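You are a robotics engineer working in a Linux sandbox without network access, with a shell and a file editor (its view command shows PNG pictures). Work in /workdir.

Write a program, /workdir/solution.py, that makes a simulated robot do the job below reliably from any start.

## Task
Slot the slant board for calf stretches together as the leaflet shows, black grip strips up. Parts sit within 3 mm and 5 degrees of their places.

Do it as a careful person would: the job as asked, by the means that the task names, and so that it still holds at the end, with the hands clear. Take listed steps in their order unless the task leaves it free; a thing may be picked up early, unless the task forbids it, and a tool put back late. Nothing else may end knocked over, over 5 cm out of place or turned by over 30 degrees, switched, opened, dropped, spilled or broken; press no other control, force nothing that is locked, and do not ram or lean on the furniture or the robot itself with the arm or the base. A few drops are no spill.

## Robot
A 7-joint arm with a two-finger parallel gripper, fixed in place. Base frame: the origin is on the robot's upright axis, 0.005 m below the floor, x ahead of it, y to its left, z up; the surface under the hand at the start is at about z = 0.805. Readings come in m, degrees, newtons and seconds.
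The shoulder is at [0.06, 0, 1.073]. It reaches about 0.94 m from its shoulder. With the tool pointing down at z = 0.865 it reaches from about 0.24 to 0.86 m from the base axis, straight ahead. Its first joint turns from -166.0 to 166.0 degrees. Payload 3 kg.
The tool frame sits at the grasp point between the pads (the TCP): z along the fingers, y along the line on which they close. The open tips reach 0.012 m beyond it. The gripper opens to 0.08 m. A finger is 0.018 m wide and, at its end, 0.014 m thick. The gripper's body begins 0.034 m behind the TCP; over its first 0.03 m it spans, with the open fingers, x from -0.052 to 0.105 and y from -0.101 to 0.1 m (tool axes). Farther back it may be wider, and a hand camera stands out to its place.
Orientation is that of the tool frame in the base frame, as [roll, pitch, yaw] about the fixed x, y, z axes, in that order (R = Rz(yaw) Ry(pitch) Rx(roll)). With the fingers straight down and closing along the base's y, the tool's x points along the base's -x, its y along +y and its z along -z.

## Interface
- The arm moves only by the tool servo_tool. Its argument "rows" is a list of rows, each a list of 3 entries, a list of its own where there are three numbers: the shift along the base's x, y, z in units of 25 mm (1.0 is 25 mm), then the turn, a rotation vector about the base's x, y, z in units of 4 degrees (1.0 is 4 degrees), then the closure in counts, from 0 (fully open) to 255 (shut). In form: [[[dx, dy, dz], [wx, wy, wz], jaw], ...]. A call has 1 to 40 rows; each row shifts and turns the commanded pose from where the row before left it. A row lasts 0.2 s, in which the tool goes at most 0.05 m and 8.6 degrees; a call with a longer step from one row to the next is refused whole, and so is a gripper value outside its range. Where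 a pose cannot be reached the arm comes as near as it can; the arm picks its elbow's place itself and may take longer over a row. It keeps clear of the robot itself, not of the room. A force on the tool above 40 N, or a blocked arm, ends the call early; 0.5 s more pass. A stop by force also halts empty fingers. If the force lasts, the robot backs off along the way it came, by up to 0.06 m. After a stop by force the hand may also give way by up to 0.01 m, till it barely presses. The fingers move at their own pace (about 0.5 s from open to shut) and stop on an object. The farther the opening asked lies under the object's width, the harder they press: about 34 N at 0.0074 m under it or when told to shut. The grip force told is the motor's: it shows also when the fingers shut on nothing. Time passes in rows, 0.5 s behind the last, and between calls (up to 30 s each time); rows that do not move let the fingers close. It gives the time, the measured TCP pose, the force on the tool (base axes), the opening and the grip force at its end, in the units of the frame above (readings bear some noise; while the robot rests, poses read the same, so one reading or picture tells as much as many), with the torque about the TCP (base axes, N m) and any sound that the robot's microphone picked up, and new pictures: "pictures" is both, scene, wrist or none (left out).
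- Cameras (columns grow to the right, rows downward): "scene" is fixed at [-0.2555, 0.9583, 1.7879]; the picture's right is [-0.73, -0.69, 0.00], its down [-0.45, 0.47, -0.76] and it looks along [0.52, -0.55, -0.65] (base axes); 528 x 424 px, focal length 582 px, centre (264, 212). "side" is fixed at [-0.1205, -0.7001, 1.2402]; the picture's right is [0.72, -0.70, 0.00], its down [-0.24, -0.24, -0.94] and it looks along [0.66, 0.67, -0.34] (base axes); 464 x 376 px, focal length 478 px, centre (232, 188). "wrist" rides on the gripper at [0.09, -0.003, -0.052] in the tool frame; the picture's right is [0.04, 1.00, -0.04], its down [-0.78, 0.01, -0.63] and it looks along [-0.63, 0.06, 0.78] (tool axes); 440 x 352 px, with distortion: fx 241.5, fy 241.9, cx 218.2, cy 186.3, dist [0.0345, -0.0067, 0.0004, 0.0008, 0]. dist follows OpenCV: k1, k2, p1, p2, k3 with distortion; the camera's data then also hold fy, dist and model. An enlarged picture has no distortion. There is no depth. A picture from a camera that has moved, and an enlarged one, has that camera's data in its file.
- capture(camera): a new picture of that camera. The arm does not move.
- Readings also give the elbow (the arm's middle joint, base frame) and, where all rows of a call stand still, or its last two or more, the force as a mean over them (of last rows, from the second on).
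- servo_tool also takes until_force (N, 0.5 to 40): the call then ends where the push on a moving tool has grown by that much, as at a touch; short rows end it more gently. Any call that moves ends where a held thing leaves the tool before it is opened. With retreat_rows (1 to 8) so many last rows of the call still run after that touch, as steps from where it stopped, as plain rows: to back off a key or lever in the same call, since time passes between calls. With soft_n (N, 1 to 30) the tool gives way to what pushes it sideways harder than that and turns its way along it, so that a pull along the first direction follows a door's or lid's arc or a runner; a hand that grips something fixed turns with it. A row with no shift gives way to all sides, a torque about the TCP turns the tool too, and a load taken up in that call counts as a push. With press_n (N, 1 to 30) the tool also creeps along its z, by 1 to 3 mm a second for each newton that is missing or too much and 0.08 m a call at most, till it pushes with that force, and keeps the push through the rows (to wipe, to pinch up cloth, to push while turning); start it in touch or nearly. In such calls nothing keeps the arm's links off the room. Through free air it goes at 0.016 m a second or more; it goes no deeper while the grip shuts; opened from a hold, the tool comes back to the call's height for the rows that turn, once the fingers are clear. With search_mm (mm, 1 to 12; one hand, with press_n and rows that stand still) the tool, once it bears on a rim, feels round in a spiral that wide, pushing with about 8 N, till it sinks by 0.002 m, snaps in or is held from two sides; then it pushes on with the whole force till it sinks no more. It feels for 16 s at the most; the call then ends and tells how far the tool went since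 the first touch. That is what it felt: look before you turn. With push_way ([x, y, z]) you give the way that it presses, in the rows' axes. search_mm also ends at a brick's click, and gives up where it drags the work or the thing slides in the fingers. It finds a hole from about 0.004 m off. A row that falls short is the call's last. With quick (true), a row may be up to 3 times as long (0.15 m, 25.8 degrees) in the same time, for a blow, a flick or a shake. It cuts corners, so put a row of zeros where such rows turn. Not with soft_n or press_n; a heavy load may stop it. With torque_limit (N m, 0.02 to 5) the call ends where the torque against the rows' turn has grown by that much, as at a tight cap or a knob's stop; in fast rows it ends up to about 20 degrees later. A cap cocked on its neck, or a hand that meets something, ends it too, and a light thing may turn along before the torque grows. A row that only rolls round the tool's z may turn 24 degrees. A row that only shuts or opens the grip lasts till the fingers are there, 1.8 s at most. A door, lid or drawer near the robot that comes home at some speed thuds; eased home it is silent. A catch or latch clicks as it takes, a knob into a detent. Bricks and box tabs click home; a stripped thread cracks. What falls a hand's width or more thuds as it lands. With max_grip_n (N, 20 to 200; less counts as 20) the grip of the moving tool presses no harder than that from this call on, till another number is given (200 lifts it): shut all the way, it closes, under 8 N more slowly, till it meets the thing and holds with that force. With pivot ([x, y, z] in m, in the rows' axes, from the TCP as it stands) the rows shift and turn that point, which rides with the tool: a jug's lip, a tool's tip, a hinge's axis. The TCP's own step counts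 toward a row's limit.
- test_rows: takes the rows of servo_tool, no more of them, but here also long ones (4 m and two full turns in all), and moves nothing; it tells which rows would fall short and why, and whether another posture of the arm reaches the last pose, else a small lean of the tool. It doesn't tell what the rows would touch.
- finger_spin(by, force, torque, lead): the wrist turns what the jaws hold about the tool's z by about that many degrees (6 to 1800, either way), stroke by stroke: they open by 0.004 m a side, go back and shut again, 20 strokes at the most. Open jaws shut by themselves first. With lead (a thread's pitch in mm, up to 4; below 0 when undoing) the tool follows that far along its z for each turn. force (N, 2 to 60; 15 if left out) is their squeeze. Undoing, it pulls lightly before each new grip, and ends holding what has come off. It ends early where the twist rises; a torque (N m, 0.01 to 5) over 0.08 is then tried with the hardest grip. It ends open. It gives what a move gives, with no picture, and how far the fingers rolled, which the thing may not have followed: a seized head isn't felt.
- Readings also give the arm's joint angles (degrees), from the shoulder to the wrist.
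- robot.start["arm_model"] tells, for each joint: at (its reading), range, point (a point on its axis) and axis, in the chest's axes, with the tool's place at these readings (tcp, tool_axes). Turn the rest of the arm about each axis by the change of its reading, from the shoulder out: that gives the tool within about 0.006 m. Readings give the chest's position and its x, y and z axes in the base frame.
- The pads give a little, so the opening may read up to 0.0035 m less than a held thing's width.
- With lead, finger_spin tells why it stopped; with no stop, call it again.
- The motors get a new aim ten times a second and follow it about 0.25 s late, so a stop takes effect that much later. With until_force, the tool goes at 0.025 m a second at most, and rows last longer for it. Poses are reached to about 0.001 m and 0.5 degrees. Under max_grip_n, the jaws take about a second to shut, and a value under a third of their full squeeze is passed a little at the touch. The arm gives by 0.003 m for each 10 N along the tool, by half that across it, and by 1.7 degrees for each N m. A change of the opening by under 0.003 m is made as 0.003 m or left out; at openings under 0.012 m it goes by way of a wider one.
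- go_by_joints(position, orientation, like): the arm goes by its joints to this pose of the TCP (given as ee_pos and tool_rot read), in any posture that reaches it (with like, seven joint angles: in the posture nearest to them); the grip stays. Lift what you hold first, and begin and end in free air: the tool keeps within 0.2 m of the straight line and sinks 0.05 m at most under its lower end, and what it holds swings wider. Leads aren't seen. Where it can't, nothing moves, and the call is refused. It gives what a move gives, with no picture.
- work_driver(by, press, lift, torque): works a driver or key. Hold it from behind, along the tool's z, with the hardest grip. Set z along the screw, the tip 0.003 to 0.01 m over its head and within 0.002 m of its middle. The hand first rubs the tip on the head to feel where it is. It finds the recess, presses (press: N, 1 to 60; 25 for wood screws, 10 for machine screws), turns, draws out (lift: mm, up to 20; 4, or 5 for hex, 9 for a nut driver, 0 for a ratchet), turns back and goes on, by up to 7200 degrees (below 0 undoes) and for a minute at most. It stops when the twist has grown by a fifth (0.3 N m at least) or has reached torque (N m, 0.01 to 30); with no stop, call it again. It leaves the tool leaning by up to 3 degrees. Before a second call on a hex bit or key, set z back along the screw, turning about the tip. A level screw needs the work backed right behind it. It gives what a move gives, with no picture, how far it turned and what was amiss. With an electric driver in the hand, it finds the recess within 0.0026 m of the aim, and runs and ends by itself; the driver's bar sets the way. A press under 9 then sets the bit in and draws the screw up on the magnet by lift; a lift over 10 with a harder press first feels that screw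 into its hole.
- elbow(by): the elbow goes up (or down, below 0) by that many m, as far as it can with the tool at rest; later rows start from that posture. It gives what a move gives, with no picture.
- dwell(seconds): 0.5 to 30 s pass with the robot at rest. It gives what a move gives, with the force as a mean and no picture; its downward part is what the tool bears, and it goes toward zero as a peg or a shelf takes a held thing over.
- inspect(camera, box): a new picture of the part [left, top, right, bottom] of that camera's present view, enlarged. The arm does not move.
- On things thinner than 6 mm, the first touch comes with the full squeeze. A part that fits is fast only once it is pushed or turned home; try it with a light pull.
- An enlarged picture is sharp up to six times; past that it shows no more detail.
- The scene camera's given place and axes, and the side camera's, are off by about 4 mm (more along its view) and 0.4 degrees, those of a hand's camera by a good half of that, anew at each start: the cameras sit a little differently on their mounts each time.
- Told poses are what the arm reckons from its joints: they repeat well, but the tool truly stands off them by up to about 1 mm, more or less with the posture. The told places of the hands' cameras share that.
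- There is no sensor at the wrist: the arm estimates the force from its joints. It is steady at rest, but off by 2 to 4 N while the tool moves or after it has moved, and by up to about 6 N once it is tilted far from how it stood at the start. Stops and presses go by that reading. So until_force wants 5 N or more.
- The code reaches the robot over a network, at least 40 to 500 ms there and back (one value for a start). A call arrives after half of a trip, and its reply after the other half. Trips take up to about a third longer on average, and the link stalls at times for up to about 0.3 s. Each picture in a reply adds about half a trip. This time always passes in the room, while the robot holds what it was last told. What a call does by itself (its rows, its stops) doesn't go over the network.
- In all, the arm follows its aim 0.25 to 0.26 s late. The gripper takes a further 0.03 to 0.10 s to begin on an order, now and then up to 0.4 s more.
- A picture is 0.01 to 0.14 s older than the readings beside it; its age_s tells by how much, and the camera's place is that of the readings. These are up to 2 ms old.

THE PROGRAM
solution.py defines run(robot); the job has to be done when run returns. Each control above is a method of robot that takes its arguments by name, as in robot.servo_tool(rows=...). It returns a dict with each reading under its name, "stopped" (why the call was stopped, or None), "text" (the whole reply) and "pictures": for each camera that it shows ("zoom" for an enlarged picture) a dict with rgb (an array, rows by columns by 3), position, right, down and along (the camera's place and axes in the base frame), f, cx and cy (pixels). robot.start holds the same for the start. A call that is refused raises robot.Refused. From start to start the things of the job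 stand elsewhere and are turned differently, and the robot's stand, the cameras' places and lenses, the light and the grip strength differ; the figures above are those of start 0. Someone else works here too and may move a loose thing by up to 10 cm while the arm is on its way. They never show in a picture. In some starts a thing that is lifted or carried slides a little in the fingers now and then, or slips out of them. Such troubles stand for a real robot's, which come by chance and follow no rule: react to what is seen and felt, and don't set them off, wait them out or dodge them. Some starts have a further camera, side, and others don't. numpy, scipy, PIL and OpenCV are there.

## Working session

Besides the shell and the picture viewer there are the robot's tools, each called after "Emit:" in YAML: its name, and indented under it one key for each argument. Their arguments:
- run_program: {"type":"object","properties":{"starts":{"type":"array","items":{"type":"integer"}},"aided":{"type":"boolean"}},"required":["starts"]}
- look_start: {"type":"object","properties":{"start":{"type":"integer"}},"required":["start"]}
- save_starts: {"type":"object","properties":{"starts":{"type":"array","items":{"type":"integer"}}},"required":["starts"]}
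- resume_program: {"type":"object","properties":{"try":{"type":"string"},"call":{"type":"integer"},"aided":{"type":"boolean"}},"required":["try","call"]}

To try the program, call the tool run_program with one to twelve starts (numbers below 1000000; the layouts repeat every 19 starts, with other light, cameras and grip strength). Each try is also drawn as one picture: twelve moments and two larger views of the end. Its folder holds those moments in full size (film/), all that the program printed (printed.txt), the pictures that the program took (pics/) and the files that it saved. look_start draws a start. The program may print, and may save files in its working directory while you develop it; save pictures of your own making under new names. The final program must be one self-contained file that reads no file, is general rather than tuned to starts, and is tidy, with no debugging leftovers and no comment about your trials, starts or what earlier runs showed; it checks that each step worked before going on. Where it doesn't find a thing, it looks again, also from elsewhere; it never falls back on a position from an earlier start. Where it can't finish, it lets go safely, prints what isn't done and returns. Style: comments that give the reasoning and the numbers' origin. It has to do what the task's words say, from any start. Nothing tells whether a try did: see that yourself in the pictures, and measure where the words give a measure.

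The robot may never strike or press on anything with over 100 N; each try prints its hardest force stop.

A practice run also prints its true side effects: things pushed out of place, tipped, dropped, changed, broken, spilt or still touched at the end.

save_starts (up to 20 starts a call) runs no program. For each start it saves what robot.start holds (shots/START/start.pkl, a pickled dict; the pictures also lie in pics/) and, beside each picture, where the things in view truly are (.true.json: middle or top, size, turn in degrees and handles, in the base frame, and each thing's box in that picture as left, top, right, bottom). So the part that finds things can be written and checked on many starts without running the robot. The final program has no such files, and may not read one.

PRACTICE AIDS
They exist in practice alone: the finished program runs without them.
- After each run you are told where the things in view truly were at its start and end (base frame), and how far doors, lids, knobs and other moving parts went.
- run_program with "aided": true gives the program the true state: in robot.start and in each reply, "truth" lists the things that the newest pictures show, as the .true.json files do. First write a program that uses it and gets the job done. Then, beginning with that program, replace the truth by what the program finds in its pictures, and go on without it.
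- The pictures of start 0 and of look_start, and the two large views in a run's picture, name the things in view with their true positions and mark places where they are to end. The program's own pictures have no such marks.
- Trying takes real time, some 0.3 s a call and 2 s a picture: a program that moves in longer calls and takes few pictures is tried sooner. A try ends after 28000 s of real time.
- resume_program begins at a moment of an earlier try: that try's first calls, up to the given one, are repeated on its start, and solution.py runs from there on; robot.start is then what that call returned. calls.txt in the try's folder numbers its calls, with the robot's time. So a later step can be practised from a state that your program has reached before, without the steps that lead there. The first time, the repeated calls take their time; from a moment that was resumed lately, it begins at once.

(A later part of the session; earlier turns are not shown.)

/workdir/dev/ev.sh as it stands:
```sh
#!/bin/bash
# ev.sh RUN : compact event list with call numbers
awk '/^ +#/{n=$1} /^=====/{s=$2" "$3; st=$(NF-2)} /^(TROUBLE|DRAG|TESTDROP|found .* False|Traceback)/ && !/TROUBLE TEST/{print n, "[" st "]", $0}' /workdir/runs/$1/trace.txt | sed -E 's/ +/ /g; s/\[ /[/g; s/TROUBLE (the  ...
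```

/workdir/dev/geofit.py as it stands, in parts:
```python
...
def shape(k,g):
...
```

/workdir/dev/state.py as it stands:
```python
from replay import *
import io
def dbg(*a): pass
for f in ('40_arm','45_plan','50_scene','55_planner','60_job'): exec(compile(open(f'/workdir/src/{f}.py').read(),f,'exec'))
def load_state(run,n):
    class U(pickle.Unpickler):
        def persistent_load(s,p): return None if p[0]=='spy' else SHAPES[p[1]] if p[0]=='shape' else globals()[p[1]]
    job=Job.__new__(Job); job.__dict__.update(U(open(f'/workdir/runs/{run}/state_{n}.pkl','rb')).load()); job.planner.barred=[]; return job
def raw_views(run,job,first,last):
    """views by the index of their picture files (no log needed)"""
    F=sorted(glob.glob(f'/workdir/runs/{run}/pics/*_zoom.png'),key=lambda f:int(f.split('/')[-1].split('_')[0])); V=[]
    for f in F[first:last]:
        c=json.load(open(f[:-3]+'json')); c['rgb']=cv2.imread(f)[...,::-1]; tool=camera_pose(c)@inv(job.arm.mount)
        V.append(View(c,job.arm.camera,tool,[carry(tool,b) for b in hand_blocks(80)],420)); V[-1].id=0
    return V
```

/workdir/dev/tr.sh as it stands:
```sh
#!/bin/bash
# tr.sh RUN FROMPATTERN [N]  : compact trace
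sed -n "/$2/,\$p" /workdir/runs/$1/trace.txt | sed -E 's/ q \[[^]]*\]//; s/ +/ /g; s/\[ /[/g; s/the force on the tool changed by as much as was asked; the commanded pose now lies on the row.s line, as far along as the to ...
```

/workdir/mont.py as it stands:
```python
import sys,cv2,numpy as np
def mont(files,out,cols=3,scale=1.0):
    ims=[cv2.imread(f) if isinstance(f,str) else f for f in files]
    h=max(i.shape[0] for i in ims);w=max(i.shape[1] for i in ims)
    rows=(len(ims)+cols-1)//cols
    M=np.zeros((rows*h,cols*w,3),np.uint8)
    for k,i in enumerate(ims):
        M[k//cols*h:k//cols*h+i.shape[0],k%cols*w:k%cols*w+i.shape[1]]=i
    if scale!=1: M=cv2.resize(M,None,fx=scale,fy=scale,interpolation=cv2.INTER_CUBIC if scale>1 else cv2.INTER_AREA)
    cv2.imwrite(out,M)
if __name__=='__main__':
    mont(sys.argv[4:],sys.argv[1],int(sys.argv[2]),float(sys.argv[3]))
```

```bash
cd /workdir; cat src/35_find.py src/40_arm.py
```

```text
# --------------------------------------------------------------------------------------
# Finding: each straight line in a picture may be an edge of the part that is sought.
# --------------------------------------------------------------------------------------

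# Scores of find(), which count colours too: look-alikes in the room stay below CLEAR.
CLEAR, LIKELY = 0.57, 0.48
NO_POSES = np.zeros((0, 4, 4))


def segments(view, table):
    """The rays to both ends of each straight line that is over 30 mm long on the table."""
    if view.segments is None:
        red, green, blue = np.moveaxis(16 * np.sqrt(view.rgb), -1, 0)
        found = [cv2.createLineSegmentDetector(0, 0.8, 0.6, 1.0).detect(tone.astype(np.uint8))[0]
                 for tone in ((red + green + blue) / 3, np.clip(128 + red - blue, 0, 255))]
        pixels = np.concatenate([np.zeros((0, 1, 4))] + [f for f in found if f is not None])
        rays = view.rays(pixels.reshape(-1, 2, 2))
        rays = rays[rays[..., 2].max(1) < -0.5]
        spots = view.meet(rays, table)
        view.segments = rays[norm(spots[:, 1] - spots[:, 0], axis=1) > 30]
    return view.segments


def resting_poses(part, view, table):
    """The poses that come of sliding and turning the part where it rests, until one of its
    edges covers a line in the picture."""
    rays, frames = segments(view, table), [NO_POSES]
    normals = unit(np.cross(rays[:, 0], rays[:, 1]))
    for start, end, ridge in part.shape.lines:
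        start, end = carry(part.stretched(), [start, end])
        way, length = unit(end - start), norm(end - start)
        if part.pose[2, :3] @ ridge < 0.5:
            continue
        # The edge has to lie in the plane of the two rays, which it does at two headings.
        spread = np.arccos(np.clip(-normals[:, 2] * way[2] / norm(normals[:, :2], axis=1)
                                   / norm(way[:2]), -1, 1))
        for side, along in itertools.product((-1, 1), np.arange(12, length - 10, 4)):
            angles = bearing(normals.T) - bearing(way) + side * np.degrees(spread)
            axes = Rotation.from_rotvec(np.outer(angles, Z), degrees=True).as_matrix()
            point = start + along * way
            spots = view.meet(rays, point[2])
            moves = np.tile(np.eye(4), (len(rays), 1, 1))
            moves[:, :3, :3], moves[:, :3, 3] = axes, spots.mean(1) - axes @ point
            fits = 0.4 * norm(spots[:, 1] - spots[:, 0], axis=1) < min(along, length - along)
            frames.append(moves[fits] @ part.pose)
    return np.concatenate(frames)


def middles_of(part, frames):
    return (frames @ np.r_[part.at(np.eye(4)).middle(), 1])[:, :3]


def best(part, frames, views, count):
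    return frames[np.argsort(-likeness(part, frames, views))[:count]]


def polish(part, frames, views, slack):
    """The likeliest of the poses, after they have been jiggled by less and less."""
    dice = np.random.default_rng(0)
    middle = shift(*part.at(np.eye(4)).middle())
    for share, count in ((1, 8), (0.7, 6), (0.5, 4), (0.3, 2)):
        steps = np.r_[[np.zeros(6)], dice.normal(size=(40, 6)) * slack * share]
        jiggles = middle @ twists(steps) @ inv(middle)
        frames = (best(part, frames, views, count)[:, None] @ jiggles).reshape(-1, 4, 4)
    return part.at(best(part, frames, views, 1)[0], part.held)


def resting(part, up, height):
    """The part on a level surface, with its middle over the origin and the given axis up."""
    stance = turn(180 * X if up[2] < 0 else 90 * np.cross(up, Z))
    x, y, _ = part.at(stance).middle()
    return part.at(shift(-x, -y, height - part.at(stance).corners()[:, 2].min()) @ stance)


def at_rest(part, ups, views, table):
    """Rough poses of a part that rests level, with one of the given axes up, on the table
    or on something as thick as the plate."""
    rough = [NO_POSES]
    for up, view in itertools.product(ups, views):
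        if len(segments(view, table)):
            frames = resting_poses(resting(part, up, table + FELT), view, table)
            frames = best(part, frames, [view], 800)
            # One picture can't tell the height, so the others get a choice along its rays.
            sight = middles_of(part, frames) - view.eye
            for rise in range(-16, 17, 8):
                rough.append(frames.copy())
                rough[-1][:, :3, 3] += rise * sight / sight[:, 2:]
    return np.concatenate(rough)


def line_in_room(rays, view, views, table):
    """The ends of a line of the picture, at the heights where the other views see it too."""
    heights = table + np.arange(-3.0, 200, 3)
    ends = view.meet(rays[:, None], heights[:, None])
    # Every pair of heights that is no steeper than 50 degrees.
    first, last = np.nonzero(abs(heights[:, None] - heights) < 1.2 * norm(ends[0, 0] - ends[1, 0]))
    support = np.zeros(len(first))
    for other in views:
        local = carry(inv(other.pose), ends).astype(np.float32)
        a, b = local[..., :2] / np.maximum(local[..., 2:], 1)
        along = b[last] - a[first]
        x, y = (a[first] + along * np.linspace(0.05, 0.95, 6, dtype=np.float32)[:, None, None]).T
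        support += other.look_up(x, y, other.direction(*along.T)[:, None], 0)[0].mean(1)
    return np.array([ends[0, first[support.argmax()]], ends[1, last[support.argmax()]]])


def lines_in_room(part, view, views, table, known):
    """The 30 boldest lines of the picture that may be edges of the part: they have its colour
    on one side, and lie neither on the desk nor on a known part."""
    rays, lines = segments(view, table), []
    if not len(rays):
        return lines
    helpers = sorted(views, key=lambda other: norm(other.eye - view.eye))[1:5]
    starts, ends = np.swapaxes(view.project(view.eye + 100 * rays), 0, 1)
    pixels, side = np.linspace(starts, ends, 10), 2.5 * unit(ends - starts)[:, ::-1] * (1, -1)
    left, right = (sample(view.rgb, pixels + way).mean(0) for way in (side, -side))
    colour = np.maximum(view.colours(left), view.colours(right))[part.shape.colours[-1]]
    for k in np.argsort(-colour * norm(np.log((left + 15) / (right + 15)), axis=1) * norm(ends - starts, axis=1))[:120]:
        points = np.linspace(*line_in_room(rays[k], view, helpers, table), 5)
        if points[:, 2].max() > table + 9 and all(depth_in(points, other.solids()).min() < -5 for other in known):
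            lines.append(points[[0, -1]])
    return lines[:30]


def leaning(part, views, table, known):
    """Rough poses of a part that lies any way at all: rolled about each line in the room."""
    rolls = np.array([turn(angle * X) for angle in range(0, 360, 15 if part.name in BARS else 5)])
    rolls = np.r_[rolls, turn(180 * Y) @ rolls]
    edges = [(part.scale * norm(end - start),
              inv(pose(np.c_[unit(end - start), unit(ridge), unit(np.cross(end - start, ridge))],
                       part.scale * (start + end) / 2)))
             for start, end, ridge in part.shape.lines if start[1] > 0 or part.name == "wedge"]
    rough = [NO_POSES]
    for view in views:
        for start, end in lines_in_room(part, view, views, table, known):
            way, level = unit(end - start), unit(np.cross(Z, end - start))
            line = pose(np.c_[way, level, np.cross(way, level)], (start + end) / 2) @ rolls
            line, frames = line[line[:, :3, 1] @ unit(view.eye - start) > -0.6], [NO_POSES]
            for length, back in edges:
                play = (length - norm(end - start) + 8) * (norm(end - start) > length / 3)
                frames += [line @ (shift(slide) @ back) for slide in np.arange(3 - play / 2, play / 2, 6)]
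            frames = np.concatenate(frames)
            lowest = (frames[:, 2, :3] @ part.shape.corners.T).min(1) * part.scale + frames[:, 2, 3]
            rough.append(best(part, frames[lowest > table - 12], [view], 200))
    return np.concatenate(rough)


def find(part, rough, views, known, wanted=1):
    """Up to `wanted` such parts near the rough poses, besides the known ones; surest first."""
    middles = middles_of(part, rough)
    scores, found, chosen = likeness(part, rough, views), [], []
    for other in known:
        scores[depth_in(middles, other.solids()) > -4] = 0
    for rank in range(30 * wanted):
        if scores.max(initial=0) < (0.12 if len(chosen) < wanted else 0.55 * chosen[-1].score):
            break
        k = scores.argmax()
        alike = (norm(middles - middles[k], axis=1) < 14) & (abs(rough[:, :, 0] @ rough[k, :, 0]) > 0.99)
        alike &= rough[:, :, 2] @ rough[k, :, 2] > 0.9
        first = scores[k]
        scores[alike] = 0
        near = sorted(views, key=lambda view: norm(view.eye - middles[k]))
        near = [view for view in near if view.shows(part.at(rough[k]).corners()).mean() > 0.6][:5]
        if len(near) > 1:
            guess = polish(part, rough[alike], near, [2, 2, 3, 2, 2, 1.5])
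            guess.rough, guess.rank = first, rank
            fit([guess], near, [5, 5, 5, 2, 2, 3], known, scale_slack=1e-6 if known else 0.05)
            guess.score = np.sqrt(judge(guess, near, known) * likeness(guess, guess.pose[None], views)[0])
            found.append(guess)
        chosen = []
        for guess in sorted(found, key=lambda guess: -guess.score):
            if guess.score > LIKELY and len(chosen) < wanted and not clash(guess, known + chosen):
                chosen.append(guess)
    return chosen


class Desk:
    """A map of where the desk is bare: there it has the colour that prevails round the
    plate, and its grain lies on the same spot from one viewpoint as from the next."""

    CELL, HALF = 2.0, 900.0

    def __init__(self, views, plate, table):
        self.origin, self.table, self.stale = plate.pose[:2, 3] - self.HALF, table, False
        steps = np.arange(0, 2 * self.HALF, self.CELL)
        xs, ys = np.meshgrid(self.origin[0] + steps, self.origin[1] + steps, indexing="ij")
        places = np.dstack([xs, ys, 0 * xs + table])
        plans, seen = [], []
        for view in views:
            pixels = view.project(places)
            plans.append(np.log(sample(view.rgb, pixels) + 8) @ View.OPPONENT.T)
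            seen.append(view.shows(places.reshape(-1, 3)).reshape(xs.shape))
        ring = abs(depth_in(places + 5 * Z, plate.solids()) + 25) < 15
        colour = np.median(np.concatenate([plan[ring & mask] for plan, mask in zip(plans, seen)]), 0)
        odd = [norm((cv2.blur(plan, (3, 3)) - colour) / (0.6, 0.11, 0.16), axis=2) > 1 for plan in plans]
        grains = [plan[..., 0] - cv2.GaussianBlur(plan[..., 0], (0, 0), 2) for plan in plans]
        grains = [grain / np.sqrt(cv2.blur(grain ** 2, (9, 9)) + 1e-6) for grain in grains]
        agree, pairs = 0.0, 0.1
        for a, b, mask_a, mask_b in zip(grains, grains[1:], seen, seen[1:]):
            # The arm's told poses may be a cell out against each other.
            fits = [cv2.blur(a * np.roll(b, step, (0, 1)), (19, 19))
                    for step in itertools.product((-1, 0, 1), repeat=2)]
            agree, pairs = agree + np.max(fits, 0) * (mask_a & mask_b), pairs + (mask_a & mask_b)
        # Small gaps in the agreement are just places where the grain is faint.
        level = cv2.morphologyEx(np.uint8(agree / pairs > 0.3), cv2.MORPH_CLOSE, np.ones((13, 13)))
        bare = (level > 0) & (np.sum(np.logical_and(odd, seen), 0) < 0.4 * np.sum(seen, 0))
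        # How far it is from each cell to the nearest thing or edge.
        self.room = self.CELL * cv2.distanceTransform(bare.astype(np.uint8), cv2.DIST_L2, 3)
        # What is not bare, but has bare desk round it, is a thing of unknown height.
        top = np.zeros(bare.shape, np.uint8)
        if self.room.max() > 10:
            cv2.fillConvexPoly(top, cv2.convexHull(np.argwhere(self.room.T > 10).astype(np.int32)), 1)
        self.clutter = top & ~bare
        # How far it is to the desk's edge, up to 140 mm, which a part that falls hardly rolls.
        self.inland = (self.CELL * cv2.distanceTransform(top, cv2.DIST_L2, 3)).clip(max=140)
        self.spots = places[::10, ::10][self.room[::10, ::10] > 20]

    def below(self, points, values):
        cells = np.clip((points[..., :2] - self.origin) / self.CELL, 0, len(values) - 1).astype(int)
        return values[cells[..., 0], cells[..., 1]]

    def risk(self, points):
        """The share of the points that are over things, the lower the more. Most things on
        the desk are about 50 mm high, hardly any over 250 mm."""
        return (self.below(points, self.clutter) * ramp(points[..., 2] - self.table, 250, 50)).mean(-1)

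# --------------------------------------------------------------------------------------
# The arm and its camera.
# --------------------------------------------------------------------------------------

class Trouble(Exception):
    """A step did not work."""


DOWN = turn(180 * Y)    # fingers down, the camera looking along +x


def tool_axes(heading, pitch=0.0):
    """The camera looks towards the heading; pitch turns it further down."""
    return turn(heading * Z) @ turn(pitch * Y) @ DOWN


def tilt_of(tool):
    return 180 - lean(tool)


def between(a, b, share):
    return a @ twist(untwist(inv(a) @ b) * share)


class Arm:
    def __init__(self, robot):
        self.robot = robot
        self.take(robot.start)
        # Rows count from the commanded pose, which the sticky joints miss by some 0.5 mm.
        self.aim = self.pose
        self.jaw = self.counts(self.opening)
        model = robot.start["arm_model"]
        self.shoulder = 1000 * (np.array(robot.start["chest position"]) + model["point"][0])
        pictures = robot.start["pictures"]
        self.mount = inv(self.pose) @ camera_pose(pictures["wrist"])
        self.camera = Camera("wrist", pictures["wrist"])

    def take(self, reply):
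        self.reply = reply
        self.pose = pose(Rotation.from_euler("xyz", reply["tool_rot"], degrees=True).as_matrix(),
                         1000 * np.array(reply["ee_pos"]))
        self.opening = 1000 * reply["gripper_width"]
        self.force = np.array(reply["wrist_force"])

    @staticmethod
    def counts(opening):
        return int(np.clip(round(255 * (1 - opening / FULLY_OPEN)), 0, 255))

    def send(self, frames, **options):
        """One row for each pose. Returns why the arm stopped early, or None."""
        for first in range(0, len(frames), 40):
            path = [self.aim] + frames[first:first + 40]
            rows = [[((b - a)[:3, 3] / 25).tolist(), (untwist(b @ inv(a))[3:] / 4).tolist(), self.jaw]
                    for a, b in zip(path, path[1:])]
            self.take(self.robot.servo_tool(rows=rows, **options))
            # Under the greatest force that doesn't stop it, the arm gives by 12 mm.
            short = not close(self.pose, path[-1], 14, 5)
            stopped = self.reply["stopped"] or short and "out of reach"
            if stopped:
                self.aim = self.pose
                if "left the tool" in stopped:
                    raise Trouble("the part has slipped out of the fingers")
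                return stopped
            self.aim = path[-1]
        return None

    def move(self, goal, speed=150.0, **options):
        """Straight to the goal, at so many mm a second."""
        distance, angle = apart(self.aim, goal)
        count = int(max(distance / (0.2 * speed), angle / min(speed / 10, 8))) + 1
        return self.send([between(self.aim, goal, (k + 1) / count) for k in range(count)],
                         **options)

    def nudge(self, step, speed=25.0, **options):
        return self.move(shift(*step) @ self.aim, speed, **options)

    def set_jaws(self, opening, **options):
        self.jaw = self.counts(opening)
        self.send([self.aim] * 2, **options)

    def polar(self, frame):
        """A tool pose as bearing from the shoulder, reach, height, turn of the hand against
        that bearing, and tilt. The wrist turns from -119 to 209 degrees in these terms."""
        out = frame[:3, 3] - self.shoulder
        tilt = np.cross(-Z, frame[:3, 2])
        tilt = unit(tilt) * np.degrees(np.arccos(np.clip(-frame[2, 2], -1, 1)))
        heading = bearing(-(turn(-tilt) @ frame)[:3, 0])
        azimuth = bearing(out)
        return np.r_[azimuth, norm(out[:2]), frame[2, 3], wrap(heading - azimuth - 45) + 45,
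                     carry(turn(-azimuth * Z), tilt)]

    def from_polar(self, polar):
        azimuth, reach, height, hand = polar[:4]
        return (shift(*self.shoulder[:2]) @ turn(azimuth * Z) @ shift(reach, 0, height)
                @ turn(polar[4:]) @ tool_axes(hand))

    def spare_reach(self, frame):
        """How much farther the arm could stretch. Its last bend lies 207 mm behind the
        TCP, and the links from there to the shoulder add up to 807 mm."""
        wrist = carry(frame, -207 * Z) - self.shoulder
        along = wrist @ frame[:3, 2]
        return 719 - np.hypot(np.sqrt(wrist @ wrist - along ** 2) - 88, along)

    def wrist(self, frame):
        """With the elbow up: the wrist's place, its bend, and the hand's turn on it.

        Upper arm and forearm span 327 and 393 mm; the forearm's axis dips 12 degrees more."""
        fingers, last = frame[:3, 2], carry(frame, -207 * Z) - self.shoulder
        forearm = unit(last) - 0.5 * Z
        for _ in range(4):
            link = unit(forearm - (forearm @ fingers) * fingers)
            wrist = last - 88 * link
            cosine = (wrist @ wrist + 393 ** 2 - 327 ** 2) / (2 * 393 * norm(wrist))
            dip = np.degrees(np.arccos(min(cosine, 1))) + 12
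            forearm = carry(turn(dip * unit(np.cross(Z, wrist))), unit(wrist))
        return wrist, np.degrees(np.arccos(forearm @ fingers)), wrap(bearing(-link @ frame[:3, :3]) - 45) + 45

    def reaches(self, frame):
        """Whether the pose keeps clear of the joints' limits and of a straight wrist. The
        more the hand is tilted, the more depends on the elbow, so the wider the margins."""
        margin = max(tilt_of(frame) - 25, 0) / 2
        if self.spare_reach(frame) < 4 + 2 * margin or not -125 < self.polar(frame)[3] < 200:
            return False
        _, bend, hand = self.wrist(frame)
        # If the hand's turn on the wrist differs much from that in the room, the wrist would
        # have to flip over on the way.
        return (bend > 12 + margin and margin - 116 < hand < 200 - margin
                and abs(hand - self.polar(frame)[3]) < 90)

    def raise_elbow(self):
        """The elbow drifts sideways as the arm works; on top it is clear of the desk."""
        elbow = 1000 * np.array(self.reply["elbow"]) - self.shoulder
        if abs(elbow @ unit(np.cross(Z, self.wrist(self.pose)[0]))) > 80:
            self.take(self.robot.elbow(by=0.2))
            self.aim = self.pose

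    def drawn_in(self, frame, spare=15.0):
        """The pose, moved towards the robot as far as it takes to be in easy reach."""
        polar = self.polar(frame)
        while self.spare_reach(frame) < spare:
            polar[1] -= spare + 0.5 - self.spare_reach(frame)
            frame = self.from_polar(polar)
        return frame

    def way_up(self, frame, height):
        """Poses from this one up to the height, as straight as the arm's reach allows."""
        rise = max(height - frame[2, 3], 0)
        rises = np.linspace(0, rise, int(rise / 25) + 2)[1:]
        return [frame] + [self.drawn_in(shift(z=rise) @ frame, min(2 + rise / 4, 15)) for rise in rises]

    def travel(self, goal, height):
        """Round the robot to the goal, crossing over at no less than the height."""
        up, down = ([self.polar(frame) for frame in self.way_up(end, height)] for end in (self.aim, goal))
        # The arc keeps within 90 mm of its chord, for tall things stand at the desk's back.
        middle, sweep = (up[-1] + down[-1]) / 2, np.radians(up[-1][0] - down[-1][0])
        chord = up[-1][1] * down[-1][1] / middle[1] * np.cos(sweep / 2)
        middle[1] = min(middle[1], max(chord + 90, 400))
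        stations = np.array(up + [middle] + down[::-1])
        legs = np.diff(stations, axis=0)
        lengths = norm(np.c_[np.radians(legs[:, 0]) * stations[:, 1].max(), legs[:, 1:3]], axis=1)
        angles = abs(legs[:, 0] + legs[:, 3]) + norm(legs[:, 4:], axis=1) + abs(legs[:, 0]) / 2
        # Rows of at most 42 mm and 7.5 degrees, the first and last ones shorter. Downwards they
        # are 14 mm: if the hand meets something, the arm's lag then adds less than 60 N.
        strides = np.where(np.arange(len(legs)) > len(up), 14, 42)
        marks = np.r_[0, np.cumsum(np.maximum(lengths / strides, angles / 7.5) + 1e-6)]
        steps = np.r_[0.3, 0.6, np.ones(int(marks[-1])), 0.6, 0.3]
        moments = np.cumsum(steps) / steps.sum() * marks[-1]
        path = np.transpose([np.interp(moments, marks, column) for column in stations.T])
        if self.send([self.from_polar(polar) for polar in path]):
            raise Trouble("the arm was stopped on its way")
        # With no load on the tool, a lasting gap between aim and pose is an error in the aim.
        self.aim = between(self.aim, self.pose, 0.25)
        self.raise_elbow()

    def viewpoint(self, point, distance, heading, pitch):
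        """A tool pose that has the point in the middle of the camera's clear field, which
        lies 28 degrees off the fingers."""
        axes = tool_axes(heading, pitch)
        ahead = self.mount[:3, 3] + carry(turn(-28 * Y), distance * Z)
        return self.leant_in(shift(*(point - carry(axes, ahead))) @ axes, point)

    def leant_in(self, frame, point, spare=20.0):
        """The pose, swung about the point towards the robot until it is in easy reach."""
        swing = turn_about(point, unit(np.cross(point - self.shoulder, Z)))
        for _ in range(45):
            if self.spare_reach(frame) < spare:
                frame = swing @ frame
        return self.drawn_in(frame)

    def look(self, points, camera=None):
        """A picture enlarged to frame the points, from a fixed camera or else the hand's."""
        blocks = [carry(self.pose, block) for block in hand_blocks(self.opening)]
        if camera:
            blocks.append(carry(self.pose, CAMERA_BLOCK))
            place = camera_pose(camera.lens) @ camera.error
            cube = box([-1, 1], [-1, 1], [-1, 1])
            joints = self.shoulder, 1000 * np.array(self.reply["elbow"]), carry(self.pose, -230 * Z)
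            blocks += [np.r_[a + 65 * cube, b + 65 * cube] for a, b in zip(joints, joints[1:])]
        else:
            camera, place = self.camera, self.pose @ self.mount
        reply = self.robot.inspect(camera=camera.name, box=camera.crop(carry(inv(place), points)))
        return View(reply["pictures"]["zoom"], camera, self.pose, blocks,
                    norm(points.mean(0) - place[:3, 3]))

    def settle(self, goal, points, axis):
        """Nudge the tool until the points (in its frame) are within 0.8 mm of where the goal
        has them, seen along the axis. The joints stick and jump, so it gets no better."""
        for _ in range(2):
            misses = carry(goal, points) - carry(self.pose, points)
            misses -= np.outer(misses @ axis, axis)
            if norm(misses, axis=1).max() < 0.8:
                return
            spin = untwist(goal @ inv(self.pose))[3:] @ axis
            middle = carry(self.pose, points).mean(0)
            self.send([shift(*0.4 * misses.mean(0)) @ turn_about(middle, 0.4 * spin * axis) @ self.aim])

    def stir(self, way, advance, radius):
        """Advance while circling three times, out to the radius and back to the middle."""
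        side = unit(np.cross(way, self.aim[:3, 0]))
        rows = np.arange(1, 27)
        radii = np.interp(rows, [1, 24, 26], [0.45 * radius, radius, 0])
        depths = np.interp(rows, [0, 2, 20], [0, 0.4 * advance, advance])
        return self.send([shift(*(carry(turn(45 * row * way), size * side) + depth * way)) @ self.aim
                          for row, size, depth in zip(rows, radii, depths)])
```

```bash
cd /workdir; dev/ev.sh 028_start116 200 | tail -40; echo; dev/ev.sh 028_start117 200 | head -30
```

```text
#97 [96] TESTDROP [452 401 1043]
#158 [157] TESTDROP [449 410 1043]
#168 [161] found low rib False 0.69 [471 561 812] [-0.01 1. 0.03] 163
#237 [232] part has slipped out of the fingers
#247 [240] found low rib False 0.72 [440 397 825] [0.02 1. 0.07] 242
#384 [367] wedge is not home
#393 [386] found wedge False 0.76 [411 341 923] [0.14 -0. 0.99] 388
#463 [446] wedge is not home
#476 [465] wedge is not home
#623 [622] TESTDROP [592 317 1031]
#633 [626] found heel bar False 0.8 [658 212 835] [-0.01 1. -0.02] 628
#647 [626] part has slipped out of the fingers
#657 [650] found heel bar False 0.84 [659 212 836] [-0. 1. -0.] 652
#875 [874] TESTDROP [553 249 1020]
#900 [895] TESTDROP [525 299 1040]
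#910 [903] found slat False 0.64 [560 249 819] [0.01 0.79 -0.62] 905
#942 [903] DRAG slat [560 248 819] [20 -34 0. ] [26 558 847 -56 33 22 0. ]
#950 [947] slat is not where it was seen
#959 [952] found slat False 0.67 [560 248 820] [0.02 0.72 -0.69] 954
#967 [952] DRAG slat [560 248 820] [38 -10 0. ] [26 558 847 -56 33 22 0. ]
#975 [972] slat is not where it was seen
#984 [977] found slat False 0.68 [560 248 819] [0.01 0.71 -0.71] 979
#992 [977] DRAG slat [560 248 819] [20 -34 0. ] [26 558 847 -56 33 22 0. ]
#1000 [997] slat is not where it was seen
#1009 [1002] found slat False 0.69 [560 247 819] [0.01 0.69 -0.72] 1004
#1017 [1002] DRAG slat [561 247 819] [38 -10 0. ] [26 558 846 -56 33 22 0. ]
#1025 [1022] slat is not where it was seen
#1034 [1027] found slat False 0.68 [561 246 818] [0.01 0.68 -0.73] 1029
#1042 [1027] DRAG slat [562 246 817 ] [20 -34 0. ] [26 559 844 -56 33 22 0. ]
#1050 [1047] slat is not where it was seen
#1060 [1053] found slat False 0.69 [561 246 818] [-0.01 -0.68 -0.73] 1055
#1068 [1053] DRAG slat [562 245 817] [38 -10 0. ] [26 558 844 -56 33 22 0. ]
#1076 [1073] slat is not where it was seen
#1085 [1078] found slat False 0.68 [561 246 817] [0.01 0.68 -0.73] 1080
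#1093 [1078] DRAG slat [561 246 817] [20 -34 0. ] [26 558 844 -56 33 22 0. ]
#1102 [1099] slat is not where it was seen
#1112 [1105] found slat False 0.54 [586 120 797] [-0.05 -0.99 -0.09] 1107
#1140 [1105] found slat False 0.69 [562 245 817] [-0.01 -0.68 -0.74] 1119
#1148 [1105] DRAG slat [561 246 817] [38 -10 0. ] [26 558 843 -56 33 22 0. ]
#1157 [1154] slat is not where it was seen

#67 [66] part has slipped out of the fingers
#91 [86] TESTDROP [429 272 957]
#102 [95] found tall rib False 0.71 [399 347 819] [-0.02 1. 0.01] 97
#154 [153] TESTDROP [718 38 1151]
#164 [157] found tall rib False 0.78 [664 36 818] [0.18 0.98 0.1 ] 159
#181 [178] part has slipped out of the fingers
#201 [200] TESTDROP [539 218 1072 ]
#211 [204] found tall rib False 0.79 [586 207 821] [0.01 1. 0.02] 206
#219 [204] DRAG tall rib [585 206 822] [25 15 0. ] [21 565 839 23 0. 0. 0. ]
#227 [224] DRAG tall rib [612 222 820] [25 15 0. ] [21 595 838 23 0. 0. 0. ]
#235 [232] DRAG tall rib [640 238 813] [56 56 0. ] [22 627 831 22 0. -0. 0. ]
#243 [240] tall rib is not where it was seen
#257 [246] tall rib is not where it was seen
#266 [259] found tall rib False 0.79 [681 280 804] [0.05 -1. 0. ] 261
#298 [297] TESTDROP [746 -98 1106]
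#308 [301] found tall rib False 0.81 [744 -55 800] [0.01 -1. -0. ] 303
#323 [322] TESTDROP [749 -92 1104]
#337 [326] found tall rib False 0.81 [761 -51 801] [-0.01 1. 0.01] 328
#352 [351] part has slipped out of the fingers
#365 [354] found tall rib False 0.8 [822 -5.91 801] [0. 1. 0.01] 356
#396 [395] part has slipped out of the fingers
#409 [398] found tall rib False 0.76 [722 66 815] [-0.01 0.95 -0.31] 400
#457 [456] part has slipped out of the fingers
#466 [459] found tall rib False 0.49 [728 -130 838] [-0.01 -0.01 -1. ] 461
#470 [459] found tall rib False 0.48 [878 171 839] [-0.01 0.15 -0.99] 461
#498 [459] found tall rib False 0.54 [106 814 836] [-0.14 0.1 -0.99] 477
#502 [459] found tall rib False 0.51 [678 512 894] [0.94 -0.32 0.07] 477
#506 [459] found tall rib False 0.51 [80 790 883] [1. 0.02 -0.02] 477
#534 [459] found tall rib False 0.63 [-8.67 767 831] [0.07 0.02 -1. ] 513
#538 [459] found tall rib False 0.62 [3.51 774 893] [1. -0.02 -0.01] 513
```

```bash
cd /workdir; cat dev/show.py | head -40; ls runs/028_start114 | head; ls runs/028_start114/film; cat dev/t34.py; cat dev/hooks.py
```

```text
import sys,pickle,cv2,numpy as np,glob
sys.path.insert(0,'/workdir')
from mont import mont
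d=glob.glob(f'/workdir/runs/{sys.argv[1]}')[0]; L=pickle.load(open(d+'/log.pkl','rb')); cols=int(sys.argv[2]); k=float(sys.argv[3]); ims=[]; F=sorted(glob.glob(d+'/pics/*_zoom.png'),key=lambda f:int(f.split('/')[-1].split('_')[0]))
for a in sys.argv[4:]:
    n=abs(int(a)); im=cv2.imread(F[[v[0] for v in L['views']].index(n)]); im=(255*(im/255.)**.8).astype('u1'); im=cv2.resize(im,None,fx=k,fy=k,interpolation=cv2.INTER_CUBIC if k>1 else cv2.INTER_AREA)
    for name,held,P,s,sc,px in L['ov'].get(int(a),[]):
        for p in px.astype('f4'): cv2.circle(im,tuple(np.round(((p+.5)*k-.5)*8).astype(int)),5,(0,255,0) if sc>.5 else (0,0,255),-1,cv2.LINE_AA,3)
    cv2.putText(im,str(n),(3,14),0,.5,(0,255,255)); ims.append(im)
mont(ims,'/workdir/pics/a.png',cols)
calls.txt
film
film.png
log.pkl
pics
printed.txt
solution.py
state_113.pkl
state_117.pkl
state_126.pkl
00_0s.png
01_41s.png
02_99s.png
03_182s.png
04_270s.png
05_398s.png
06_628s.png
07_897s.png
08_1103s.png
09_1290s.png
10_1591s.png
11_1850s.png
# plan from a saved state: t34.py RUN:N ...
from state import *
import time
np.set_printoptions(precision=0,suppress=True,linewidth=200)
for a in sys.argv[1:]:
    r,n=a.split(':'); job=load_state(r,int(n)); sc=job.scene; sc.desk.stale=False; t=time.time()
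    m=next(filter(None,job.planner.choices()),None)
    print(a,m and (m.part.name,m.part.middle(),round(m.opening),job.arm.polar(m.part.pose@m.grip.frame),m.spot and (m.spot.middle(),m.spot.pose[2,:3])),round(time.time()-t))

# ---- development hooks ----
import pickle, time, traceback
_LOG = []; _T0 = time.time(); _views = []; _ov = {}; _f = open('trace.txt', 'w')
def dbg(*a):
    print(*[np.round(x, 2) if isinstance(x, (np.ndarray, float, np.floating)) else x for x in a], file=_f, flush=True)
np.set_printoptions(suppress=True, linewidth=200, legacy='1.25')
class _Spy:
    def __init__(s, r): s.r = r; s.start = r.start; s.Refused = r.Refused; s.n = 0; s.truth = {}
    def __getattr__(s, k):
        def f(**a):
            s.n += 1
            r = getattr(s.r, k)(**a)
            if 'truth' in r and k == 'inspect': _LOG.append((s.n, r['truth']))
            if 'ee_pos' in r:
                extra = [l for l in r['text'].split('\n') if l.split(':')[0] not in ('time_s','ee_pos','tool_rot','wrist_force','wrist_torque','gripper_width','finger_force','joint angles','elbow','chest position','chest axes','mean force',"joints allow a turn about the tool's z of")]
                dbg('   #%d t%.0f' % (s.n, r['time_s']), len(a.get('rows', [])), {q: v for q, v in a.items() if q not in ('rows', 'push_way')} or '', np.array(r['ee_pos']) * 1000, 'F', r['wrist_force'], 'w', round(r['gripper_width'] * 1000, 1), r['finger_force'], 'q', np.array(r['joint angles']).astype(int), *extra)
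            return r
        return f
_look = Arm.look
def look(self, *a, **k):
    v = _look(self, *a, **k); v.id = self.robot.n; _views.append((v.id, v.tool, self.opening, _cams.index(v.camera), v.hand)); return v
Arm.look = look
_send = Arm.send
def send(self, *a, **k):
    r = _send(self, *a, **k); _f.seek(_f.tell() - 1); dbg(' lag', (self.pose - self.aim)[:3, 3].round(1), untwist(self.pose @ inv(self.aim))[3:].round(1)); return r
Arm.send = send
_judge = judge
def judge(part, views, others=(), *a, **k):
    sc = _judge(part, views, others, *a, **k)
    for v in views:
        pts = v.edge_points(part, others)[0]
        _ov.setdefault(getattr(v, 'id', 0), []).append((part.name, part.held, part.pose, part.scale, sc, v.project(carry(part.stretched(v.tool), pts)).astype('f2')))
    return sc
RESUME = None
import io
class _P(pickle.Pickler):
    def persistent_id(s, o):
        if isinstance(o, _Spy): return ('spy',)
        if isinstance(o, Shape): return ('shape', [k for k, v in SHAPES.items() if v is o][0])
        if isinstance(o, type) and globals().get(o.__name__) is o and (o.__module__ == Job.__module__ or o is Move): return ('class', o.__name__)
_step = Job.step
def step(self):
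    dbg('=====', self.scene.to_come()[0].name, len(self.scene.built), 'held' if self.scene.held else '', self.arm.robot.n, 'cpu %.0f' % time.process_time())
    with open('state_%d.pkl' % self.arm.robot.n, 'wb') as f: _P(f).dump(self.__dict__)
    return _step(self)
Job.step = step
_prepare = Job.prepare
def prepare(self):
    if not RESUME: return _prepare(self)
    spy = self.arm.robot
    class U(pickle.Unpickler):
        def persistent_load(s, p): return spy if p[0] == 'spy' else SHAPES[p[1]] if p[0] == 'shape' else globals()[p[1]]
    self.__dict__.update(U(io.BytesIO(_STATE)).load()); spy.n = RESUME; self.planner.__dict__.setdefault("barred", []); self.arm.take(spy.start); _cams[:] = [self.arm.camera] + self.scene.cameras
Job.prepare = prepare
_ainit = Arm.__init__
def _arminit(self, robot):
    if RESUME: self.robot = robot; self.shoulder = np.array([60, 0, 1073.])
    else: _ainit(self, robot)
Arm.__init__ = _arminit
_run = run
def run(robot):
    spy = _Spy(robot)
    try: _run(spy)
    except Exception: dbg(traceback.format_exc()); raise
    finally:
        dbg('real', time.time() - _T0, 'cpu', time.process_time())
        pickle.dump(dict(truth=_LOG, views=_views, ov=_ov, cam=[(c.error, c.grey) for c in _cams]), open('log.pkl', 'wb'))
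_cams = []; _ci = Camera.__init__
def _cinit(self, *a): _ci(self, *a); _cams.append(self)
Camera.__init__ = _cinit
_work0 = Job.work
def _work1(self):
    if RESUME: self.prepare()
    return _work0(self)
Job.work = _work1
```

```bash
cd /workdir; dev/tr.sh 028_start114 '#747 ' 30 220; dev/tr.sh 028_start116 '#942 ' 30 220
```

```text
 #747 t1514 8 [479.6 -27.6 998.2] F [0.0, 0.5, -0.1] w 79.9 0.0 lag [0.2 -0.1 -0.4] [-0.1 -0. 0.2]
track slat 0.93 [0.26 0.98 0.65 -0.38 0.06 -0.09] [746, 748]
DRAG slat [531.91 -41.78 822.78] [183.53 -49.18 0. ] [-5.05 473.85 847.33 95.05 19.92 1.76 0. ]
 #749 t1521 18 [531.9 -57.4 889.2] F [-1.1, 0.3, 0.7] w 0.0 17.0 lag [-0. -0.2 -0.4] [0.1 -0. -0.1]
 #750 t1526 18 {'until_force': 6} [532.3 -38.8 839.2] F [0.7, 1.1, 2.3] w 0.0 16.9 lag [0.4 0.2 -0.6] [0.1 -0. -0.1]
TROUBLE the fingers did not find the top of the slat
 #751 t1527 3 [532.4 -38.8 839.3] F [0.6, 1.0, 2.2] w 0.0 17.5 lag [0.5 0.2 -0.5] [0.1 -0.1 -0.1]
 #752 t1529 6 [532. -54.5 881. ] F [-0.2, 1.1, -1.9] w 0.0 17.5 lag [0.1 -0.1 -1.1] [0.1 -0.1 -0.1]
===== slat 9 752 cpu 303
 #753 t1534 23 [509.2 -82.3 1169.9] F [-1.0, 0.7, -0.9] w 79.9 0.1 lag [0.4 -0.4 -1.6] [-0.1 0. -0.1]
 #755 t1536 6 [601.8 -98.8 1170.2] F [-0.6, 0.4, 0.3] w 79.9 0.0 lag [0.1 -0.7 -0.5] [0.2 -0.1 0. ]
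 #757 t1539 9 [522.7 54.3 1169.9] F [1.1, 0.0, -0.2] w 79.9 0.0 lag [0.2 -0.1 -1.6] [-0.1 0.3 0. ]
 #759 t1542 6 [616.6 66.2 1169.4] F [-1.9, 0.1, 0.1] w 79.9 0.1 lag [0.5 0.1 -1.3] [0.1 -0.1 0.2]
found slat False 0.82 [533.66 -47.06 813.78] [-0.01 -0.19 -0.98] 754
 #761 t1562 10 [502. -140. 1131.2] F [1.1, 1.6, 1.0] w 79.9 0.1 lag [-0.3 -0.5 -0.9] [0.1 -0.1 -0.1]
 #763 t1565 8 [520.8 43.9 1131.3] F [0.7, -0.2, -1.5] w 79.9 0.1 lag [0.3 0.3 -0.8] [-0. -0.1 -0. ]
close look slat 0.84 762
 #765 t1573 20 [330.5 579.9 1218.2] F [-0.6, -2.0, -0.5] w 79.9 0.1 lag [-0.2 0.2 -0.3] [-0.2 -0.2 -0.3]
 #767 t1575 6 [375.8 510.4 1224.6] F [0.4, 1.0, -0.9] w 79.9 0.0 lag [0.1 -0.9 0.8] [0.3 0.1 0.3]
 #769 t1578 7 [367.7 358.2 1218.8] F [-0.9, 0.4, -1.0] w 79.9 0.0 lag [0.5 -0. -0.8] [-0.1 -0. -0.1]
 #771 t1580 8 [467.4 315.3 1220.5] F [-1.4, 2.7, -1.8] w 79.9 0.0 lag [0.1 0. -0.2] [-0.1 -0.2 -0.2]
 #773 t1584 9 [583.9 174.8 1219.2] F [-1.9, 1.4, -1.0] w 79.9 0.1 lag [-0.1 -0.4 -0.4] [0.1 -0.1 -0.1]
 #775 t1586 6 [645.6 103.9 1223.8] F [-0.3, 2.0, 0.2] w 79.9 0.1 lag [-0. 0.3 0. ] [0.1 0.1 0. ]
 #777 t1588 6 [615.3 15.4 1219.5] F [-0.5, 0.0, -1.2] w 79.9 0.1 lag [-0.2 0.1 -0.1] [-0.1 0.1 -0.1]
 #779 t1591 9 [579.6 -157.2 1220.5] F [0.1, 1.6, -3.3] w 79.9 0.1 lag [0.1 0.7 -0.2] [0.1 0.2 0.1]
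 #781 t1594 8 [512.7 -232.7 1218.8] F [0.2, 1.7, -0.6] w 79.9 0.0 lag [-0. 0.1 -0.8] [-0. -0.1 -0.1]
 #783 t1596 7 [562.3 -357.9 1222.8] F [-1.1, 1.2, -0.8] w 79.9 0.1 lag [-0.1 0.7 0.1] [0. 0. 0.1]
 #785 t1598 6 [548.1 -437.6 1215.4] F [0.5, 0.6, -0.9] w 79.9 0.0 lag [0.2 0.1 0.8] [-0. 0.3 0.2]
 #787 t1601 6 [540.6 -511.8 1198.7] F [0.3, 2.5, -2.5] w 79.9 0.0 lag [-0.1 0.4 -0.4] [-0.1 -0.1 -0.1]
refresh slat 0.81 [-0.03 0.01 -0.11 -0.15 0.11 -0.08]
 #942 t1832 7 [603.9 294.9 999.3] F [0.5, 0.5, 1.7] w 79.8 0.0 lag [0.4 0.4 0.5] [-0.2 -0.1 -0.2]
track slat 0.79 [-0.37 -1.41 0.53 0.8 -0.35 -0.47] [941, 943]
DRAG slat [560.32 248.89 819.36] [20. -34.64 0. ] [26.46 558.54 847.98 -56.46 33.34 22.1 0. ]
 #944 t1844 16 [584.9 234.8 883.1] F [-1.7, 0.0, -0.4] w 0.0 21.6 lag [-0.5 0.4 0.6] [0. 0. 0.]
 #945 t1848 18 {'until_force': 6} [563. 246.9 851.6] F [-0.6, 0.7, 1.8] w 0.0 21.0 stopped in row 16: TOUCH lag [0. 0. 0.] [0. 0. 0.]
 #946 t1851 9 {'press_n': 5} [585.4 210. 840. ] F [-1.6, -0.2, 0.2] w 0.0 21.5 lag [0.9 0.3 -11.6] [0. 0. 0.]
 #947 t1852 5 [609.8 195.3 873.9] F [-0.9, 1.0, 0.3] w 0.0 21.0 lag [-0.7 -0.2 -0.6] [-0.1 0. -0. ]
===== slat 9 947 cpu 268
 #948 t1858 21 [616.7 178.9 995.1] F [-0.3, -0.5, 2.4] w 0.0 20.7 lag [-1.2 -0.2 -0.8] [-0.1 0.2 0. ]
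 #950 t1861 7 [562.3 274.7 995.9] F [-0.6, -0.5, 1.7] w 0.0 20.5 lag [-0.4 -0.1 0. ] [-0.1 0.1 -0. ]
track slat 0.35 [3.62 -5.99 2.88 6.22 -0.82 0.14] [949, 951]
TROUBLE the slat is not where it was seen
 #952 t1862 3 [562.2 274.7 995.9] F [-0.7, -0.5, 1.6] w 0.0 21.2 lag [-0.4 -0. 0. ] [0. -0. -0.]
===== slat 9 952 cpu 269
 #953 t1864 8 [487.6 239.9 1166.2] F [0.0, 0.0, 0.3] w 80.0 0.1 lag [-1. -0.4 0.5] [0.4 -0. -0.1]
 #955 t1866 6 [571.5 285.5 1165.1] F [-0.5, 0.7, -0.1] w 80.0 0.1 lag [-0.2 -0.1 0.5] [-0. -0.1 -0. ]
 #957 t1869 9 [542.5 113.6 1165.7] F [1.5, 1.7, 0.6] w 80.0 0.1 lag [-0.2 0.2 -0. ] [0.1 0.2 -0.1]
 #959 t1871 6 [634.7 133.4 1164.6] F [-1.1, 0.3, 0.4] w 80.0 0.0 lag [-0.3 -0.5 0. ] [-0. -0.2 0. ]
found slat False 0.67 [560.49 248.76 820.13] [0.02 0.72 -0.69] 954
 #961 t1890 7 [579.7 162.8 1139.6] F [0.0, -0.5, 1.8] w 80.0 0.1 lag [-0.3 0.4 -0.1] [-0.3 0.1 0.3]
 #963 t1892 8 [498.5 326.7 1139.2] F [-0.4, -0.2, 0.0] w 80.0 0.0 lag [0.4 -0.5 -0.5] [0. -0.1 0.2]
close look slat 0.77 962
 #965 t1900 14 [548.9 198.5 998.4] F [-0.5, 0.7, 1.3] w 80.0 0.1 lag [0.1 0.1 -0.4] [0. 0. 0.1]
 #967 t1902 7 [604.4 294.2 999.1] F [0.1, 0.8, 1.8] w 80.0 0.1 lag [0.4 0.2 0.3] [0. 0. 0.1]
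track slat 0.78 [-0.27 -0.97 0.58 0.54 -0.28 -0.34] [966, 968]
DRAG slat [560.67 248.5 820.07] [38.64 -10.35 0. ] [26.41 558.68 847.85 -56.41 33.32 22.13 0. ]
 #969 t1910 16 [585.7 233.8 882.1] F [-1.5, 0.7, 0.4] w 0.0 21.1 lag [-0. -0.2 -0.2] [0. 0. -0.2]
 #970 t1914 18 {'until_force': 6} [563.8 246.6 850.7] F [-2.0, -0.1, 0.5] w 0.0 21.4 stopped in row 16: TOUCH lag [0. 0. 0.] [-0. -0. 0.]
 #971 t1916 9 {'press_n': 5} [604.9 236.4 836.7] F [-4.1, 2.0, 6.4] w 0.0 21.9 lag [0. 0. 0.] [-0. -0. 0.]
 #972 t1918 5 [630.3 220.7 868. ] F [-1.4, 0.1, -0.4] w 0.0 20.4 lag [0.4 -1.1 -3.1] [-0.2 0. -0. ]
```

```bash
cd /workdir; python3 dev/show.py 028_start114 2 1.2 746 762 && cp pics/a.png pics/b.png; python3 dev/show.py 028_start116 2 1.2 943 962; python3 -c "
import cv2,numpy as np
a=cv2.imread('pics/a.png');b=cv2.imread('pics/b.png');w=max(a.shape[1],b.shape[1])
f=lambda x:np.pad(x,((0,0),(0,w-x.shape[1]),(0,0)))
cv2.imwrite('pics/a.png',np.r_[f(b),f(a)])"
```

```text
(no output)
```

View /workdir/pics/a.png

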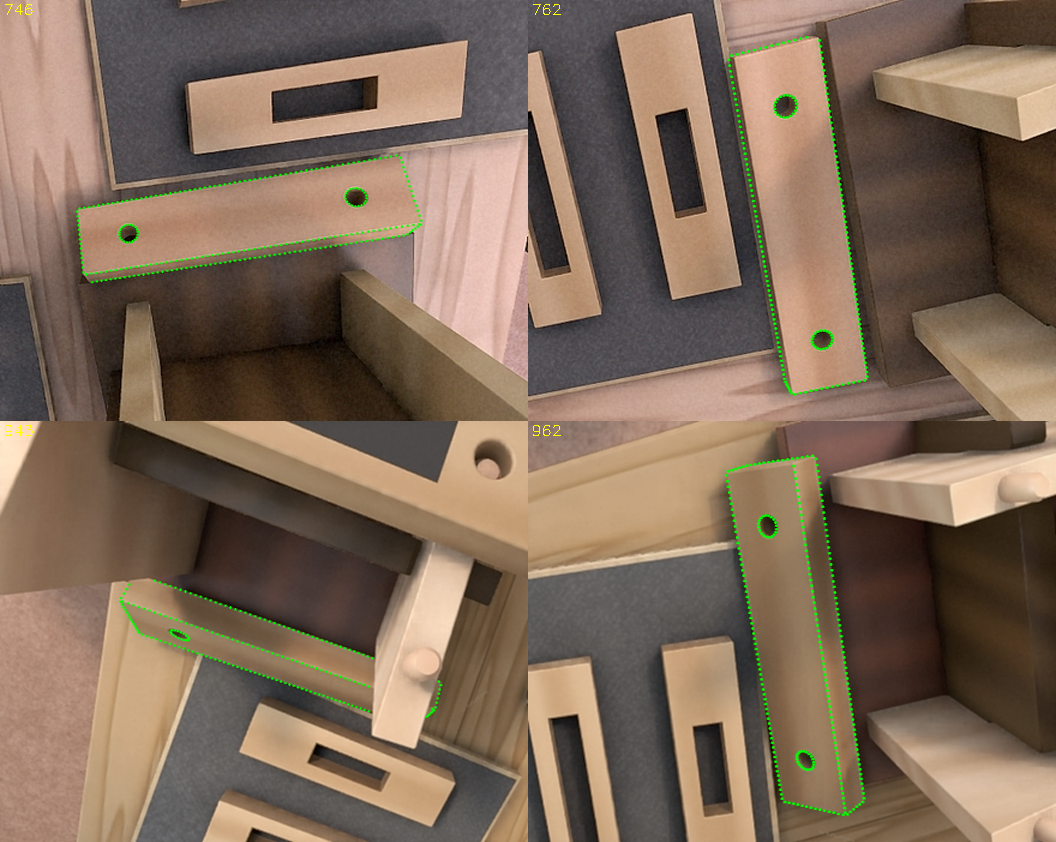

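```bash
cd /workdir; grep -n -E "^(grip|hold|SLID|TROUBLE|lowered|=====)|left the tool" runs/028_start117/trace.txt | sed -n '/ 326 cpu/,/ 459 cpu/p' | tr -s ' ' | cut -c1-260
```

```text
368:===== tall rib 0 326 cpu 228
385:grip tall rib [ 0. -9.41 94. -80.18 -80.18 -61.52] roll 0.0 w 68.51 80.0 119.3 [ -8. 692.89 810.35 79.14 14.76 -3.03 0. ] (array([784., -15., 841.]), array([ 0., 0., -1.]))
391:===== tall rib 0 held 351 cpu 255
392: #352 t854 40 [ 767.8 -53.1 1105.8] F [-0.9, 2.6, -1.5] w 0.0 20.4 q [-27 21 15 94 51 59 5] heard: thud stopped in row 30: the held thing left the tool; the commanded pose is now the measured one
393:TROUBLE the part has slipped out of the fingers
396:===== tall rib 0 354 cpu 255
412:grip tall rib [ 0. -9.41 94. -80.18 -80.18 -61.52] roll 0.0 w 68.51 80.0 109.17 [ -3.07 728.45 810.19 46.93 11.15 -10.68 0. ] (array([784., 5., 841.]), array([ 0., 0., -1.]))
418:===== tall rib 0 held 379 cpu 282
420:hold 0.89 [0.89] [ 0.02 0.39 0.04 0.03 -0.01 0.05] [381]
424:lowered [-0.1 0.1 -0.05] [ 0.54 -0.3 0.15]
427:===== tall rib 0 386 cpu 282
431:grip tall rib [ -4.27 -0. 85.26 -0. 147. 0. ] roll 0.0 w 11.42 27.42 168.59 [ 0.55 720.88 879.92 -30.77 -17.02 -28.49 0. ] (array([784., -95., 868.]), array([-1., 0., 0.]))
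437:===== tall rib 0 held 395 cpu 286
438: #396 t968 29 [ 779.9 -81.2 1099. ] F [-0.5, 3.6, -0.9] w 0.0 19.8 q [-19 26 8 84 31 63 52] heard: thud stopped in row 20: the held thing left the tool; the commanded pose is now the measured one
439:TROUBLE the part has slipped out of the fingers
442:===== tall rib 0 398 cpu 286
459:grip tall rib [ 0. -9.41 94. -80.18 -80.18 -61.52] roll 0.0 w 68.51 80.0 172.31 [ 4.84 624.31 838.51 14.62 -0.76 2.7 0. ] (array([784., -95., 841.]), array([ 0., 0., -1.]))
465:===== tall rib 0 held 423 cpu 312
467:hold 0.77 [0.77] [-0.04 0.16 0.37 -0.25 0.02 -0.07] [425]
471:lowered [0.2 0. 0.05] [ 0.37 -0.59 0.25]
474:===== tall rib 0 430 cpu 312
478:grip tall rib [-16.27 -0. 84.22 -0. 165. 0. ] roll 0.0 w 11.42 27.42 137.18 [ -6.97 716.28 879.23 -23.09 -6.02 -13.85 0. ] (array([ 724., -115., 868.]), array([-1., 0., 0.]))
484:===== tall rib 0 held 439 cpu 317
486:hold 0.89 [0.89] [-0.06 0.02 -0.05 0. -0.04 -0. ] [441]
490:lowered [-0.09 -0.06 -0.09] [ 0.13 0.25 -0.27]
493:===== tall rib 0 446 cpu 317
498:grip tall rib [-12. 0. 10.65 31.26 0. 177.27] roll 0 w 11.42 27.42 60.7 [ -6.85 677.96 881.27 81.89 -69.34 9.93 0. ] None
504:===== tall rib 0 held 456 cpu 317
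505: #457 t1118 38 [ 724.6 -47.1 1090.2] F [1.3, -0.6, -0.9] w 0.0 17.9 q [ 16 36 -6 74 -54 100 -66] heard: thud stopped in row 8: the held thing left the tool; the commanded pose is now the measured one
506:TROUBLE the part has slipped out of the fingers
509:===== tall rib 0 459 cpu 317
```

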